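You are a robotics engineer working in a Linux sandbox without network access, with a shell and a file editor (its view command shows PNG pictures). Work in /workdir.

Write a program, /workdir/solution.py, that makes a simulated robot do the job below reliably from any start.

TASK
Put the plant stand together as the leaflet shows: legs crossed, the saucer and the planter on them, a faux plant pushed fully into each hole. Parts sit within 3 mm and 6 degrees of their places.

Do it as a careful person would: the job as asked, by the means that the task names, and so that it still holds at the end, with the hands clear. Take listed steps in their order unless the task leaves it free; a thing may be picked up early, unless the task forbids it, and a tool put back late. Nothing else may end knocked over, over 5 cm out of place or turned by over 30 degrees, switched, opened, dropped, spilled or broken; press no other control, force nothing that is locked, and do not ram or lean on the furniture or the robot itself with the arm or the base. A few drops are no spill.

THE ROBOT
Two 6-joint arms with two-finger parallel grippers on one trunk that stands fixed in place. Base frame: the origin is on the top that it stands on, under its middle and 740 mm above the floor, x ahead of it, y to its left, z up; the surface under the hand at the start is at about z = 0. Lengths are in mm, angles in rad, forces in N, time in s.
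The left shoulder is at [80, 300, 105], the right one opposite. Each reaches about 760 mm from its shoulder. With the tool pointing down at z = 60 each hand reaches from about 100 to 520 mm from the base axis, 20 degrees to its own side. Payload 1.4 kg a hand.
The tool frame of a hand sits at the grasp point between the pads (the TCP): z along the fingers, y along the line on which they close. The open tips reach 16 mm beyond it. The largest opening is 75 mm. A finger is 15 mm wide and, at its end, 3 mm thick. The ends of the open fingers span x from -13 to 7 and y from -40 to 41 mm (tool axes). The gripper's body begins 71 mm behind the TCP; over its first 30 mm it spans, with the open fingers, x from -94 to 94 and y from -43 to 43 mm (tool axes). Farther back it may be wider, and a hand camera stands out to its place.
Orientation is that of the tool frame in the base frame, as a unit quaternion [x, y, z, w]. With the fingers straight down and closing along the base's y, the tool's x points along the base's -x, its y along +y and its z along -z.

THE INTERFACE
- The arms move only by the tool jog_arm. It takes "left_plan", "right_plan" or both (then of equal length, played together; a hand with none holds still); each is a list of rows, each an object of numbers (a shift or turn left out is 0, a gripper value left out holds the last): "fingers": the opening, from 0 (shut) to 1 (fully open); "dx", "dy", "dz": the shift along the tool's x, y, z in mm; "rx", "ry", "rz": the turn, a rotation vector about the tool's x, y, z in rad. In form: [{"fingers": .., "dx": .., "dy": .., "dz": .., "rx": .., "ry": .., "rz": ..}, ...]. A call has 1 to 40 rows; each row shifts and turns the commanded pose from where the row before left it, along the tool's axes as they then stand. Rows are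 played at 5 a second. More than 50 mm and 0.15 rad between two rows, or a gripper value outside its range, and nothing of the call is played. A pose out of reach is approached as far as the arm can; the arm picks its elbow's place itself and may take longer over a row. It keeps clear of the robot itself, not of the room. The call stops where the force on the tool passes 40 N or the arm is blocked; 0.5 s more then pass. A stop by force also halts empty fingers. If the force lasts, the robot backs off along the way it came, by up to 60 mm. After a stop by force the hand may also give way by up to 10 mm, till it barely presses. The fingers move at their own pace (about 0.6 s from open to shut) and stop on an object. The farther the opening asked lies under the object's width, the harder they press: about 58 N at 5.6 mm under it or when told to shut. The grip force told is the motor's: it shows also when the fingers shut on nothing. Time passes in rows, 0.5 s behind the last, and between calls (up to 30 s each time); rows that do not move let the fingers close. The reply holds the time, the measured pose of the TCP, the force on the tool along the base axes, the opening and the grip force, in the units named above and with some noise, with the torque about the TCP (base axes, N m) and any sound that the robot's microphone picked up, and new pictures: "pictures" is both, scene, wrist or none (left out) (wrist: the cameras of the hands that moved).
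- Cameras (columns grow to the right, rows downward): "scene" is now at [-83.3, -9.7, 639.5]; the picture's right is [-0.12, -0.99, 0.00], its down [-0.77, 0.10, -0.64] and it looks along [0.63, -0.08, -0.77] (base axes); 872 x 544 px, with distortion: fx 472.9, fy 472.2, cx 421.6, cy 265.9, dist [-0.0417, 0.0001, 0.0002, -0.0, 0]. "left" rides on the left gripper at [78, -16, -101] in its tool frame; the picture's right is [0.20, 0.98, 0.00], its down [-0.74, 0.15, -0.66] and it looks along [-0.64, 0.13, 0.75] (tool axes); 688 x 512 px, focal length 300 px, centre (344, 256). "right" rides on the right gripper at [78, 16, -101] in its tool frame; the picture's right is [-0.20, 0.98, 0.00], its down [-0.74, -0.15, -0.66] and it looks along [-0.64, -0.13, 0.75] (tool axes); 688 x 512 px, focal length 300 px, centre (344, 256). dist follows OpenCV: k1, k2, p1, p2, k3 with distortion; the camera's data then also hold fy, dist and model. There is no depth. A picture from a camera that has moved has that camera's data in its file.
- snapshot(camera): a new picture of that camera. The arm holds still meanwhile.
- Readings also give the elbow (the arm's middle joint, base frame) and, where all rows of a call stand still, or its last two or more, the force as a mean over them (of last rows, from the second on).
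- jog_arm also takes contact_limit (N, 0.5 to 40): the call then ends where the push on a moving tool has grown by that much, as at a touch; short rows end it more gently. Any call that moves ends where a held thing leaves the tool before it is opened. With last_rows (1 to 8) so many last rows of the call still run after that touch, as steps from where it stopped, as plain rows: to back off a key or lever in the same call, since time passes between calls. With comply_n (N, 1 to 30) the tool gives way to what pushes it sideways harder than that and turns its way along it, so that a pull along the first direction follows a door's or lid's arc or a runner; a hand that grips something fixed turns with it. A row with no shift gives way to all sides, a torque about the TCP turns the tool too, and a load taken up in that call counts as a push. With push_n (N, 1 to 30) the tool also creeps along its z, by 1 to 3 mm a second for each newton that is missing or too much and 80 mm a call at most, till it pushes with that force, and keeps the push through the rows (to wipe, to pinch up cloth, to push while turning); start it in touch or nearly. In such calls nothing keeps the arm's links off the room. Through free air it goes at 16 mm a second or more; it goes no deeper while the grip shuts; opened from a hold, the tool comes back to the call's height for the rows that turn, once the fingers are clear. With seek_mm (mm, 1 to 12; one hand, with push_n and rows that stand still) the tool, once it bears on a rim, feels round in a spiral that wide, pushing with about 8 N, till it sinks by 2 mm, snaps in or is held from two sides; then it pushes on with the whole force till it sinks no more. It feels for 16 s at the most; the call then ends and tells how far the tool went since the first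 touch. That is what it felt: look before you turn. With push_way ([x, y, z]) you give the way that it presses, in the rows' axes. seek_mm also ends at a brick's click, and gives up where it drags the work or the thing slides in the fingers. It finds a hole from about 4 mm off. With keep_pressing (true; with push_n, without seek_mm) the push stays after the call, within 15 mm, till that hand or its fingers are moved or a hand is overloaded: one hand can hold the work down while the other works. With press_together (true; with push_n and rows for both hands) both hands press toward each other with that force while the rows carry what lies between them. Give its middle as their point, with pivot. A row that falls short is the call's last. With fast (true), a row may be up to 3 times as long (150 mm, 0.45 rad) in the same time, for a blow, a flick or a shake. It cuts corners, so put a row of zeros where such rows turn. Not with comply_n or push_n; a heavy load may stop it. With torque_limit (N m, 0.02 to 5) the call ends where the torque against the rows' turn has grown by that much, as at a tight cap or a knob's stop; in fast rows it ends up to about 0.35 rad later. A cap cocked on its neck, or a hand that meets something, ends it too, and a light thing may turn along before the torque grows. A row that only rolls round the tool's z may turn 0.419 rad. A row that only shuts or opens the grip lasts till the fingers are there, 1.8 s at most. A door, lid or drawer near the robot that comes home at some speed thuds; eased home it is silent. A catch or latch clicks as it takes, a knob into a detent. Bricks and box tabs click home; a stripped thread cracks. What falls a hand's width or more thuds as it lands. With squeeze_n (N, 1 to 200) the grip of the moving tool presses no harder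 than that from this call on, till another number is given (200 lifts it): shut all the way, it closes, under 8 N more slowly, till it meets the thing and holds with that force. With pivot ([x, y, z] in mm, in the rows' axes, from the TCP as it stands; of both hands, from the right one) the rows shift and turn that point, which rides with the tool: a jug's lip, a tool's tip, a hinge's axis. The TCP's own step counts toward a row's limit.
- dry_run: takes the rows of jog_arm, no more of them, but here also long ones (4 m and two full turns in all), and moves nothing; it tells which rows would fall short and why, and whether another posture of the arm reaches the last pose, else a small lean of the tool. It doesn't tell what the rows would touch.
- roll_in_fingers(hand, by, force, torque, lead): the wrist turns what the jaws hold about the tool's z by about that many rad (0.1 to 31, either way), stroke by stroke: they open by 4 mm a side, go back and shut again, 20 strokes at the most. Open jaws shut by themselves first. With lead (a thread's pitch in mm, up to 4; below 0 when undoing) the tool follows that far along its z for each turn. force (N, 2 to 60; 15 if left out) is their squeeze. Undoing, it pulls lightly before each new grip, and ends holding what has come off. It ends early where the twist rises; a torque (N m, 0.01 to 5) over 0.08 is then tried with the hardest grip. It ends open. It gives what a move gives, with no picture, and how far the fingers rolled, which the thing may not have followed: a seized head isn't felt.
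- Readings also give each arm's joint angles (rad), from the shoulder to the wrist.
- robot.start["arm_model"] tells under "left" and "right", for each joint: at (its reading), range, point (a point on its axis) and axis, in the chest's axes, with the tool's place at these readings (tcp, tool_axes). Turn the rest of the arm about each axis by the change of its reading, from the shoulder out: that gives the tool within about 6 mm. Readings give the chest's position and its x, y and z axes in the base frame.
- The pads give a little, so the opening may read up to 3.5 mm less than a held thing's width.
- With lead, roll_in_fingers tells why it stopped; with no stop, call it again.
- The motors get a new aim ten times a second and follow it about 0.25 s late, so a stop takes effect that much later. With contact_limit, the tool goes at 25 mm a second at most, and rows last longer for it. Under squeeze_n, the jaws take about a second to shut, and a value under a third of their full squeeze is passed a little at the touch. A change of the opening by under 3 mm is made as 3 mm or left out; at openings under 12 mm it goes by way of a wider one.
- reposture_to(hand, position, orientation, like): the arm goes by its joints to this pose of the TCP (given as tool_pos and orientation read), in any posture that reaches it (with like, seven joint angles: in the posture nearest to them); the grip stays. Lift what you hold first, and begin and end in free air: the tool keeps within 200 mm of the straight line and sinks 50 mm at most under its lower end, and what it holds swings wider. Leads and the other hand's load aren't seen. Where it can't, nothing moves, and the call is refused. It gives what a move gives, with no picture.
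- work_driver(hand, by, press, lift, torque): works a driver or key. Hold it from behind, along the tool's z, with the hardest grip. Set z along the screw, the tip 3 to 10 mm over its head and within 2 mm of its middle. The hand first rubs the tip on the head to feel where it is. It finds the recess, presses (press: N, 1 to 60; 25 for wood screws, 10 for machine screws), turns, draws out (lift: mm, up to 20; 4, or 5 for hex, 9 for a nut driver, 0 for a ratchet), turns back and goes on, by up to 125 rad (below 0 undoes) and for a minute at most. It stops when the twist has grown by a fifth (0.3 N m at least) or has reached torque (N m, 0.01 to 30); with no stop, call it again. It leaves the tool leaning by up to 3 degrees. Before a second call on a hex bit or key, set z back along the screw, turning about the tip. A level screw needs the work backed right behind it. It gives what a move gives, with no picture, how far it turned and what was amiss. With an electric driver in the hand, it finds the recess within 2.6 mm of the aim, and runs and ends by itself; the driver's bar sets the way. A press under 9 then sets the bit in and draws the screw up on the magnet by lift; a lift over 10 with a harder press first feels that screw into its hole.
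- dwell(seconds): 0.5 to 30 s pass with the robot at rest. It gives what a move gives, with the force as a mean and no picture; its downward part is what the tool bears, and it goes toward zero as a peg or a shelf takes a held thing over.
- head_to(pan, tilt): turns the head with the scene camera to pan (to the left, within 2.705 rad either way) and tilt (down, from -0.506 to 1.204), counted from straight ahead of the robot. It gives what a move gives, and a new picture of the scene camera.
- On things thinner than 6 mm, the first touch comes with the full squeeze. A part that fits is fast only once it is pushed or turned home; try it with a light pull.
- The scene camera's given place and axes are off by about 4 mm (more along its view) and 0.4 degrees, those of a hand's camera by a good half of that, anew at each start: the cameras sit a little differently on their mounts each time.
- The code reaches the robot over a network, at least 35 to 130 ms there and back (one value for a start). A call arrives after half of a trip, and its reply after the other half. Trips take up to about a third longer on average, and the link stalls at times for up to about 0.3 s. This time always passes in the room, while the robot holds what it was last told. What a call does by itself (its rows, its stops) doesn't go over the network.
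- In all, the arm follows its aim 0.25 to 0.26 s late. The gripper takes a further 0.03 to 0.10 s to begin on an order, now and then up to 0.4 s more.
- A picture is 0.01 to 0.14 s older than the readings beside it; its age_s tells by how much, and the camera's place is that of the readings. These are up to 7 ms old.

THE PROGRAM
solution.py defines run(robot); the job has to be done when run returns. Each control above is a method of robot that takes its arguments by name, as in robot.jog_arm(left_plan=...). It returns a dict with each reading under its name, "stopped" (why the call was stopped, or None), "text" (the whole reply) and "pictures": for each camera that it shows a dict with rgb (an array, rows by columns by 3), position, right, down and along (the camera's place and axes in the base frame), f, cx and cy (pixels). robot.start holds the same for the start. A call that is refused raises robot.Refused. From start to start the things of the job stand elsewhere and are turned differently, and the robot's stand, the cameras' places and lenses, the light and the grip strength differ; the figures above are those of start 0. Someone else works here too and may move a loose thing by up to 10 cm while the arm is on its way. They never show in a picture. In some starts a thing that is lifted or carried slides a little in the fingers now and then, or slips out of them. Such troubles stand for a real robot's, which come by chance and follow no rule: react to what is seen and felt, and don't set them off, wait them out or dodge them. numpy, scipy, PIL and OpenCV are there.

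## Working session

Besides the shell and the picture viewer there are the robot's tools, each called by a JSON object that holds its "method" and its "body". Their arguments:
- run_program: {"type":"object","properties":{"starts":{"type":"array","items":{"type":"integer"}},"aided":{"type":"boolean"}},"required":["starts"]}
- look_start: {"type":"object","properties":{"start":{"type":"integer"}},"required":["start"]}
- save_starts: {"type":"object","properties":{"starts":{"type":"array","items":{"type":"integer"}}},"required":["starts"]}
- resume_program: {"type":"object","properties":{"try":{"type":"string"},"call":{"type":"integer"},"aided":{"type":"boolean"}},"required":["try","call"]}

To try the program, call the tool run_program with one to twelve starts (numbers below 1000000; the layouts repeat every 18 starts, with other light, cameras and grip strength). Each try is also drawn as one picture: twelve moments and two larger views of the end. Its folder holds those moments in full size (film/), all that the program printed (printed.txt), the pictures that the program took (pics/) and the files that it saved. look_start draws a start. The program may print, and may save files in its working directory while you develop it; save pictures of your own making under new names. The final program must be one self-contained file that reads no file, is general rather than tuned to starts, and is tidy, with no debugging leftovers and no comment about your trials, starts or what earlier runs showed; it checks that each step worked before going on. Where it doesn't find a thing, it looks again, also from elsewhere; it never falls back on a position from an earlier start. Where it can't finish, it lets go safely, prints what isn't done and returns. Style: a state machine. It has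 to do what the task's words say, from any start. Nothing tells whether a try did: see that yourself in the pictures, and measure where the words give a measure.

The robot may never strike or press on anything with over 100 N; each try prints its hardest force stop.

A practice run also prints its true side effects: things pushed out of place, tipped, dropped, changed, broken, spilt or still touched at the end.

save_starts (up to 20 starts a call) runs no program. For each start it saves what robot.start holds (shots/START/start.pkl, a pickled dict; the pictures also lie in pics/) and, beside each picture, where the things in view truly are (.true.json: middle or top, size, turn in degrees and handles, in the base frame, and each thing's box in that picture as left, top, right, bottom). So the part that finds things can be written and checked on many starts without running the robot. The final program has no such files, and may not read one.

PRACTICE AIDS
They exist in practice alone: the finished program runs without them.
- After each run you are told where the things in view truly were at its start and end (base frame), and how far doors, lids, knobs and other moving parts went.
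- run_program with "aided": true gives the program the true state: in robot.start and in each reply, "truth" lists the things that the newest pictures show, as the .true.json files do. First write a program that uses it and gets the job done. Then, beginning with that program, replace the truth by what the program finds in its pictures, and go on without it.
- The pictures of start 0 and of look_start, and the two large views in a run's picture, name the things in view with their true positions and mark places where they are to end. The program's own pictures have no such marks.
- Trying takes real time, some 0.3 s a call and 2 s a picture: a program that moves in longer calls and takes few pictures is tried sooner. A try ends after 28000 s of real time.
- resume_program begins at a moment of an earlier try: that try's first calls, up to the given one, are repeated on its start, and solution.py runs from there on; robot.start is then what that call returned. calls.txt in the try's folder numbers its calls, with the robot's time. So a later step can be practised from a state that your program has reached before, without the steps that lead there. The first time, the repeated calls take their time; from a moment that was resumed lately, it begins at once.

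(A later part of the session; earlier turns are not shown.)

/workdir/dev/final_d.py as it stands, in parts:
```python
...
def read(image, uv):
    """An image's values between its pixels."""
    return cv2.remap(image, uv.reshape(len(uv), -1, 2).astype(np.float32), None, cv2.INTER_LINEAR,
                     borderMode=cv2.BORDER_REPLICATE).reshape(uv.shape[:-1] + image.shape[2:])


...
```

{"method": "resume_program", "body": {"try": "044_start138", "call": 126}}

```text
start 138: the program ran to its end; ended at 349 s after 28 calls; force stops 0; side effects: none; picture: runs/047_start138/film.png
truly, at the start (base frame, mm): crossing leg frame middle [428.0, -97.0, 69.0], turned 0.0 degrees; gilt saucer middle [259.0, 291.0, 14.0], turned 15.0 degrees; white planter middle [448.0, 335.0, 47.0], turned 113.0 degrees; faux cactus middle [404.0, -35.0, 21.0], turned -121.0 degrees; faux succulent middle [271.0, -267.0, 29.0], turned 58.0 degrees; faux succulent middle [119.0, -106.0, 29.0], turned 144.0 degrees; notched leg frame middle [368.0, 103.0, 69.0], turned -90.0 degrees; planter project board middle [368.0, 103.0, 15.0], turned -90.0 degrees; plant stand leaflet middle [650.0, 356.0, 133.0], turned -90.0 degrees
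truly, at the end (base frame, mm): crossing leg frame middle [367.0, 103.0, 69.0], turned 0.0 degrees; gilt saucer middle [366.0, 103.0, 80.0], turned 34.0 degrees; white planter middle [448.0, 335.0, 47.0], turned 113.0 degrees; faux cactus middle [408.0, -29.0, 21.0], turned -121.0 degrees; faux succulent middle [271.0, -267.0, 29.0], turned 58.0 degrees; faux succulent middle [119.0, -106.0, 29.0], turned 144.0 degrees; notched leg frame middle [368.0, 103.0, 69.0], turned -90.0 degrees; planter project board middle [368.0, 103.0, 15.0], turned -90.0 degrees; plant stand leaflet middle [650.0, 356.0, 133.0], turned -90.0 degrees
Not in place: planter, succulent, succulent, cactus
```

```bash
cd /workdir/runs; cut -c1-180 047_start138/log.txt | head -60
```

```text
  look0 call4 lrs 87 85 77 72 78 75 62 sauc [  1.   -0.2 148.8] t0.7 | cros [-0.1  0.1 62.5] t0.1
    frames (array([0.3, 0.3]), 90, True) (array([-0.2,  0.1]), 0, True)
align 310s call5 sauc l w5.9 [ 8.3 76.4 12.9]
  look1 call7 lrs 89 85 89 76 85 79 64 sauc [ -5.    6.8 150. ] t12.7 | cros [-0.1  0.1 62.8] t0.1
    frames (array([0.5, 0.2]), 90, True) (array([-0.2, -0. ]), 0, True)
  settle [ 0.5 -0.6 -1.4  1.5 -4.1 -1.1] 5 [ 0.3 -1.  -0.1 -0.4 -0.2  1.1]
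  look2 call14 lrs 88 84 88 75 86 77 67 sauc [ -3.    2.7 147.8] t12.4 | cros [ 0.   0.2 62.9] t0.1
    frames (array([0.5, 0.4]), 90, True) (array([-0.1,  0.1]), 0, True)
lower 319s call14 sauc l w5.9 [ 3.9 73.7 12.4]
seat 325s call16 sauc l w5.9 [1.1 0.6 1.6]
  look3 call18 lrs 82 89 78 75 84 80 59 sauc [-0.8  0.5 74.6] t1.0 | cros [-0.3 -0.1 62.6] t0.3
    frames (array([ 0.4, -0.1]), 90, True) (array([-0.6, -0.2]), 0, True)
release 326s call18 sauc l w5.9 [0.9 0.5 1. ]
  look4 call23 lrs 89 83 82 68 85 77 65 sauc [-1.1  0.3 73.7] t0.6 | cros [-0.4 -0.1 62.5] t0.1
    frames (array([0.1, 0.2]), 90, True) (array([-0.5, -0.1]), 0, True)
finish 336s call23 sauc l w21.8 
END 348.9 [('notc', array([0.3, 0.1, 0.4])), ('cros', array([0.3, 0. , 0.5])), ('sauc', array([0.8, 0.4, 0.6]))]
```

```bash
cd /workdir; cp dev/final_d.py solution.py; cmp solution.py runs/044_start130/solution.py && echo same; wc -l solution.py; python3 -c "import ast;ast.parse(open('solution.py').read());print('ok')"; grep -n "open(\|pickle\|np.load\|truth" solution.py | head; ls runs | tail -20
```

```text
same
2191 solution.py
ok
040_start126
040_start127
040_start128
040_start129
041_start120
042_start120
043_start120
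044_start130
044_start131
044_start132
044_start133
044_start134
044_start135
044_start136
044_start137
044_start138
044_start139
045_start138
046_start138
047_start138
```

```bash
cd /workdir; grep -n -i "start [0-9]\|trial\|debug\|TODO\|earlier run\|practice\|aided" solution.py | head; echo ---; grep -n "print(" solution.py; echo ---; grep -n "^import\|^from" solution.py; echo ---; sed -n 1,40p solution.py; echo ...; cat src/m_job.py
```

```text
1355:def trial_turns(kind, grounded):
1381:    for turns, count in trial_turns(kind, grounded):
1722:        todo = [thing for thing in self.things if not thing.done]
1723:        due = [thing for thing in todo if self.due(thing)]
1724:        later = [thing for thing in todo if thing not in due and len(thing.tries) < 5]
---
1869:                print(f'{state.__name__}: {trouble}')
1873:        print('Not in place: ' + ', '.join(missing) if missing else 'The plant stand is put together.')
---
7:from functools import lru_cache
8:from itertools import islice, permutations, product
10:import cv2
11:import numpy as np
12:from scipy.ndimage import map_coordinates, uniform_filter
13:from scipy.sparse.csgraph import dijkstra
14:from scipy.spatial import ConvexHull
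---
"""Puts the plant stand together: legs crossed, the saucer and the planter on them, a plant in each hole.

The arms are calibrated on the board's grid, and the parts are found by fitting their outlines to
the pictures. While one hand sets a part in, the other hand's camera measures it. The states of the
job are the methods of Builder, at the end of the file. Lengths are in mm and angles in rad.
"""
from functools import lru_cache
from itertools import islice, permutations, product

import cv2
import numpy as np
from scipy.ndimage import map_coordinates, uniform_filter
from scipy.sparse.csgraph import dijkstra
from scipy.spatial import ConvexHull

# ---------------------------------------------------------------- geometry

DEG = np.pi / 180
Z, LEVEL = np.array([0.0, 0.0, 1.0]), np.array([1.0, 1.0, 0.0])


def rot(v):
    return cv2.Rodrigues(np.asarray(v, float))[0]


def rotvec(R):
    return cv2.Rodrigues(np.ascontiguousarray(R))[0].ravel()


def pose(R=None, p=(0, 0, 0)):
    """A 4 x 4 pose, or a stack of them."""
    R, p = np.eye(3) if R is None else np.asarray(R), np.asarray(p, float)
    T = np.zeros(np.broadcast_shapes(R.shape[:-2], p.shape[:-1]) + (4, 4))
    T[..., :3, :3], T[..., :3, 3], T[..., 3, 3] = R, p, 1
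    return T


def shift(x=0.0, y=0.0, z=0.0):
    return pose(None, np.stack(np.broadcast_arrays(x, y, z), -1))

...
# ---------------------------------------------------------------- the job
# A part that fits tightly swings in on an arc that is in line with its place at the height IN_LINE.

IN_LINE, NOTCH_DEPTH = 18.0, 12.4


class Builder(Planner):
    """The job as a state machine: each state takes one step, checks it and returns the next."""

    def __init__(self, robot):
        super().__init__(robot, place_board(robot.start['pictures']['scene']), robot.start)
        self.calibrated = False
        self.surveys = self.seatings = 0
        self.arm = self.thing = self.hold = self.grasp = self.goal = None
        self.way, self.height = Z, HOVER

    def run(self):
        state, troubles = self.start, 0
        while state:
            try:
                state = state()
            except Exception as trouble:
                print(f'{state.__name__}: {trouble}')
                troubles += 1
                state = None if state == self.finish else self.recover if troubles < 40 else self.finish
        missing = [thing.kind.name for thing in self.things if not thing.done]
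        print('Not in place: ' + ', '.join(missing) if missing else 'The plant stand is put together.')

    def start(self):
        """Lift both hands from where they start, which may be close above a part."""
        for arm in self.arms:
            poses = [tool_pose(arm.T[:3, 3] + up * Z, heading(self.base), lean)
                     for up, lean in ((20, 0), (60, 0.25), (110, 0.45))]
            self.follow(arm, arm.model.solve(np.array(poses)), 20)
            self.anchor(arm)
        return self.learn

    def learn(self):
        """Calibrate both arms on the board's grid, and find the parts in the same pictures."""
        views = []
        for arm in self.arms:
            self.rest(self.other(arm))
            self.rest(arm)
            views += self.calibrate(arm)
        self.calibrated = True
        self.rest(self.arms[1])
        self.locate(views + self.look([]))
        return self.choose

    def survey(self):
        """Look for what is lost: first round where it was, then everywhere, each time from new places."""
        self.surveys += 1
        if self.surveys > 4:
            return self.finish
        last, views = self.lost()[0].last_rest, []
        for arm in self.arms:
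            self.rest(arm)
        for arm in self.arms:
            spots = np.array(list(product((-210, -70, 70), SIDE[arm.hand] * np.array([40, 200, 360]))))
            spots = spots + self.random.normal(0, 35, spots.shape)
            if self.surveys == 1 and last is not None:
                spots = last[:2, 3] + circles([(45, 0)], 3)[:, :2]
            for k, _ in enumerate(self.tour(arm, () if arm.held else spots)):
                views += self.look([arm], k == 2)
            self.rest(arm)
        views += self.look([])
        self.update(views)
        self.locate(views)
        return self.choose

    def choose(self):
        """Pick the next part in the leaflet's order, and the hand and the grasp for it."""
        if self.lost():
            return self.survey
        self.surveys = 0
        self.judge()
        for arm in self.arms:
            if arm.held:
                self.arm, self.thing = arm, arm.held
                return self.decide
        for thing in self.agenda():
            cost, *choice = self.fetching(thing)
            if np.isfinite(cost):
                self.way, self.height, self.arm, self.hold, spin = choice
                self.thing, self.grasp = thing, thing.kind.turns[spin] @ thing.kind.grasps[self.hold]
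                thing.tries.append((self.arm, thing.T @ self.grasp))
                return self.approach
        return self.finish

    def approach(self):
        """Come down to the grasp, looking on the way whether the part is still there, and still out of its place."""
        arm, thing = self.arm, self.thing
        if not self.other(arm).held:
            self.rest(self.other(arm))
        goal = planned = self.where(thing) @ self.grasp
        away = lambda length: shift(*length * self.way) @ goal
        self.grip(arm, thing.kind.openings[self.hold])
        self.travel(arm, arm.model.solve(away(self.height)))
        for height in (0.5 * self.height, 0):
            self.observe([arm], thing)
            if height and self.engaged(thing):
                self.judge()
                if thing.done:
                    return self.choose
            goal = self.where(thing) @ self.grasp
            Q = arm.model.solve(goal[None])
            if (norm(gap(planned, goal)[3:]) > 12 or joint_room(Q) < 0
                    or self.room(arm, Q, self.obstacles(arm, (thing, self.other(arm)))) < 0):
                raise Trouble(f'the {thing.kind.name} has moved')
            if not height:
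                self.settle(arm, away(0.5 * self.height), allowed=spread(1.5, [1, 1, 5]), tries=4)
            self.glide(arm, away(height))
        if norm(self.settle(arm, goal, allowed=spread(1.5, 1), tries=5)[3:]) > 4:
            raise Trouble(f'the hand does not get to the {thing.kind.name}')
        return self.take_hold

    def take_hold(self):
        """Shut the fingers, check their width, and lift the part or take it from the other hand."""
        arm, thing, kind = self.arm, self.thing, self.thing.kind
        giver, engaged, width = self.holder(thing), self.engaged(thing), kind.widths[self.hold]
        self.grip(arm, 0, kind.squeeze)
        if arm.width < EMPTY or abs(arm.width - width) > 6 + width / 15:
            self.grip(arm, kind.openings[self.hold])
            raise Trouble(f'the fingers missed the {kind.name}')
        thing.last_rest = thing.last_rest if giver else thing.T
        arm.held, thing.T, thing.done, self.seatings = thing, inv(self.grasp), False, 0
        if giver:
            giver.held = None
            self.grip(giver, kind.openings[thing.hold])
            self.glide(giver, shift(*-HOVER * self.where(thing)[:3, 2]) @ giver.T)
        thing.hold = self.hold
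        if engaged:
            self.watch()
            return self.seat
        self.back_away(arm, 10 if giver else 25, self.way)
        return self.decide

    def decide(self):
        """See how the part sits in the hand, and whether it can go to its place like that."""
        arm, thing = self.arm, self.thing
        self.update(self.look([arm]), [thing])
        if self.lost():
            return self.survey
        self.rest(self.other(arm))
        if thing.match > FAINT and self.due(thing) and self.vacant(thing) and np.isfinite(thing.kind.costs[thing.hold]):
            cost, self.goal = self.aim(arm, self.places()[thing], thing.kind.rise, -0.4)
            if np.isfinite(cost):
                return self.carry
            if thing.kind.by_stem[thing.hold]:
                return self.offer
        return self.park

    def offer(self):
        """Hold a plant out by its stem, for the other hand to take by the head."""
        meeting = self.meeting(self.arm)
        if not meeting:
            return self.park
        posture, self.hold, spin = meeting
        self.travel(self.arm, posture)
        self.observe([self.arm], self.thing)
        self.arm, self.grasp = self.other(self.arm), self.thing.kind.turns[spin] @ self.thing.kind.grasps[self.hold]
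        self.way, self.height = Z, HOVER
        return self.approach

    def park(self):
        """Set the part down on a free spot of the board."""
        arm, tool = self.arm, self.parking(self.arm)
        self.travel(arm, arm.model.solve(raised(tool, HOVER)))
        self.glide(arm, raised(tool, 10))
        self.settle(arm, raised(tool, 10), allowed=spread(2, 3), tries=3)
        self.swing(arm, np.zeros(3), tool[2, 3] - 2 - arm.T[2, 3], False)
        self.let_go(arm, HOVER)
        self.observe([arm], self.thing)
        return self.choose

    def target(self):
        """The tool pose, near the present one, that puts the held part in its place."""
        cost, tool = self.aim(self.arm, self.places()[self.thing], 0.45 * self.thing.kind.rise, -1.2, steady=True)
        if np.isinf(cost):
            raise Trouble(f'the {self.thing.kind.name} does not get to its place as it is held')
        return tool

    def joint(self):
        """The point of the held part that meets the part below, in the tool frame."""
        return apply(self.thing.T, self.thing.kind.joint)

    def lead_in(self, height):
        """The tool pose at a height above the part's place from which the shoulder alone swings it in."""
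        arm, kind = self.arm, self.thing.kind
        straight = IN_LINE if kind.pushes else 0
        posture = arm.model.solve(raised(self.target(), straight))
        return arm.model.tool(arm.swung(posture, self.joint(), height - straight))

    def watch(self, elsewhere=False):
        """Bring the other hand's camera to see the part go in, from across the first one's view."""
        arm, other, thing, tool = self.arm, self.other(self.arm), self.thing, self.target()
        postures = arm.model.solve(np.array([raised(tool, share * thing.kind.rise) for share in (0, 0.5, 1)]))
        points = apply(raised(tool, 10) @ thing.T, thing.kind.skin[::len(thing.kind.skin) // 40])
        sight = lambda T: unit(points.mean(0) - T[..., :3, 3])
        first, last = sight(tool @ arm.model.mount), sight(other.T @ other.model.mount)
        across = lambda T: 2 * (sight(T) @ first)**2 + 4 * elsewhere * (sight(T) @ last)**8
        self.viewpoint(other, points, (150, 340), (15, 55), across, thing,
                       [body for q in postures[joint_room(postures) > -1] for body in arm_bodies(arm, q)])

    def inspect(self):
        """Measure the held part and the one it goes onto with all cameras."""
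        k = min(self.things.index(self.thing), 4)
        needed = self.thing, *self.things[k - 1:k]
        self.observe([self.arm, self.other(self.arm)], *needed, strict=not self.engaged(self.thing))

    def carry(self):
        """Bring the part over its place, a little high at first, as the arm sags under it."""
        arm, kind = self.arm, self.thing.kind
        self.skim(arm, self.goal)
        self.travel(arm, arm.model.solve(raised(self.goal, kind.rise)))
        self.watch()
        self.height = 1.15 * kind.entry + 6
        self.inspect()
        self.glide(arm, self.lead_in(self.height + 7))
        return self.align

    def align(self):
        """Look and step in turn till the part is lined up."""
        arm, play = self.arm, self.thing.kind.play
        allowed = spread(1.8, [play, play, 4])
        for patience in (1, 1.2, 1.4, 1.7, 2, 3):
            self.inspect()
            goal, point = self.lead_in(self.height), shift(*self.joint())
            error = max(norm((gap(arm.T @ point, goal @ point) / allowed).reshape(2, 3)))
            if error < patience:
                return self.lower
            if error > 8 / play:
                self.glide(arm, goal)
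            self.settle(arm, goal, self.joint(), 0.7 * patience * allowed)
        raise Trouble(f'the {self.thing.kind.name} does not line up')

    def lower(self):
        """Swing the part in, a little way at first, and go on only if nothing holds it up.

        A stem gets a second, longer push, as the mouth of its hole guides it in.
        """
        arm, kind, tool, point = self.arm, self.thing.kind, self.target(), self.joint()
        height = lambda: apply(arm.T, point)[2] - apply(tool, point)[2]
        if height() > kind.entry:
            self.swing(arm, point, kind.entry - 9 - height(), False)
            if kind.is_plant and height() > kind.entry - 4:
                self.glide(arm, raised(tool, 4), 6, False)
            if height() > kind.entry - 4:
                return self.back_off
            if kind is CROSSING:
                return self.mesh
        if kind.pushes:
            self.glide(arm, raised(tool, -2), 6, False)
        else:
            self.swing(arm, point, -2.5 - height(), False)
        return self.seat

    def mesh(self):
        """Ease the crossing frame's notch over the other frame's neck, and see that it doesn't ride on it."""
        self.swing(self.arm, self.joint(), NOTCH_DEPTH - 5.5 - self.misfit(self.thing)[1], False)
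        self.inspect()
        return self.lower if self.misfit(self.thing)[1] < NOTCH_DEPTH - 2.5 else self.back_off

    def seat(self):
        """Push the part home if it needs that, and see whether it is in its place."""
        arm, thing, kind = self.arm, self.thing, self.thing.kind
        for force in kind.pushes or (0,):
            if force and self.engaged(thing):
                self.press(arm, self.joint(), force)
            self.inspect()
            if self.misfit(thing)[1] < 1.7:
                break
        near = (self.misfit(thing) < ([2.5, 4, 6] if kind.pushes else [1.1, 2.3, 3])).all()
        if self.engaged(thing) and (near or kind.is_plant or self.seatings > 2):
            return self.centre if kind.is_plant else self.release
        return self.back_off

    def centre(self):
        """Slide the planter, which gives way a little to each stem, back to the stand's middle by the held plant."""
        for patience in (1.1, 1.3, 1.6, 2):
            offset = self.offset(self.things[3]) * LEVEL
            if norm(offset) < patience:
                break
            self.shove(self.arm, self.joint(), offset.clip(-2.5, 2.5))
            self.inspect()
        return self.release

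    def back_off(self):
        """Raise the part for another try: just off its seat if it is in, else clear, to be seen from elsewhere."""
        arm, thing, kind = self.arm, self.thing, self.thing.kind
        self.seatings += 1
        stays_in = self.engaged(thing) and not kind.pushes
        self.height = 5 if stays_in else 1.15 * kind.entry + 6
        self.swing(arm, self.joint(), self.height - self.misfit(thing)[1], False)
        if self.seatings > 6:
            return self.park
        if not stays_in:
            self.watch(elsewhere=True)
        return self.align

    def let_go(self, arm, rise):
        thing = arm.held
        thing.T, arm.held = self.where(thing), None
        self.grip(arm, thing.kind.releases[thing.hold], thing.kind.squeeze)
        self.swing(arm, np.zeros(3), 12)
        self.lift(arm, rise - 12)

    def release(self):
        """Let go, draw back and measure how the part has come to rest."""
        thing = self.thing
        self.let_go(self.arm, thing.kind.rise)
        thing.placings += 1
        thing.T = shift(*apply(thing.T, thing.kind.middle)) @ turn(2, heading(thing.T)) @ shift(*-thing.kind.middle)
        self.inspect()
        return self.choose

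    def recover(self):
        """After any trouble: note what has slipped out, get clear and go on, unless the arms keep knocking."""
        self.take(self.robot.dwell(seconds=1))
        for arm in sorted(self.arms, key=lambda arm: bool(arm.held)):
            thing = arm.held
            if thing and arm.width < EMPTY:
                thing.T, thing.last_rest, arm.held = None, self.where(thing), None
            if self.room(arm, arm.q[None], self.obstacles(arm, (self.other(arm),))) < MARGIN:
                self.back_away(arm, HOVER, self.way)
            if arm.adrift:
                self.anchor(arm)
        return self.finish if self.knocks > 2 else self.choose if self.calibrated else self.learn

    def finish(self):
        """Set down what is still held, and take the hands away."""
        for arm in self.arms:
            if arm.held:
                drops = np.arange(0, 400, 4.0)
                skin = np.r_[hand_skin(arm.hand, arm.width), apply(arm.held.T, arm.held.kind.skin)]
                points = apply(raised(arm.T, -drops), skin)
                touch = distance(GROUND + self.fixtures + self.parts([arm.held]), points).min(1) < 2
                self.glide(arm, raised(arm.T, -drops[touch.argmax()]), 6, False)
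                self.let_go(arm, HOVER)
        for arm in self.arms:
            self.rest(arm)
```

```bash
cd /workdir; for s in 130 131 132 133 134 135 136 137 138 139; do echo "== $s"; tail -n 4 runs/044_start$s/printed.txt; done; ls runs/044_start138
```

```text
== 130
The plant stand is put together.
== 131
The plant stand is put together.
== 132
The plant stand is put together.
== 133
carry: the right arm was stopped: stopped in row 6 (right hand): the held thing left the tool; the commanded pose is now the measured one
park: the succulent is not where it was
approach: the cactus is not where it was
The plant stand is put together.
== 134
recover: the left arm was stopped: out of reach
recover: the left arm was stopped: out of reach
approach: the hand does not get to the succulent
The plant stand is put together.
== 135
The plant stand is put together.
== 136
The plant stand is put together.
== 137
The plant stand is put together.
== 138
lower: the left arm was stopped: stopped in row 9 (left hand): the held thing left the tool; the commanded pose is now the measured one
The plant stand is put together.
== 139
carry: the left arm was stopped: stopped in row 21 (left hand): the held thing left the tool; the commanded pose is now the measured one
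carry: the right arm was stopped: stopped in row 7 (right hand): the held thing left the tool; the commanded pose is now the measured one
approach: the hand does not get to the succulent
The plant stand is put together.
calls.txt
film
film.png
pics
printed.txt
solution.py
```

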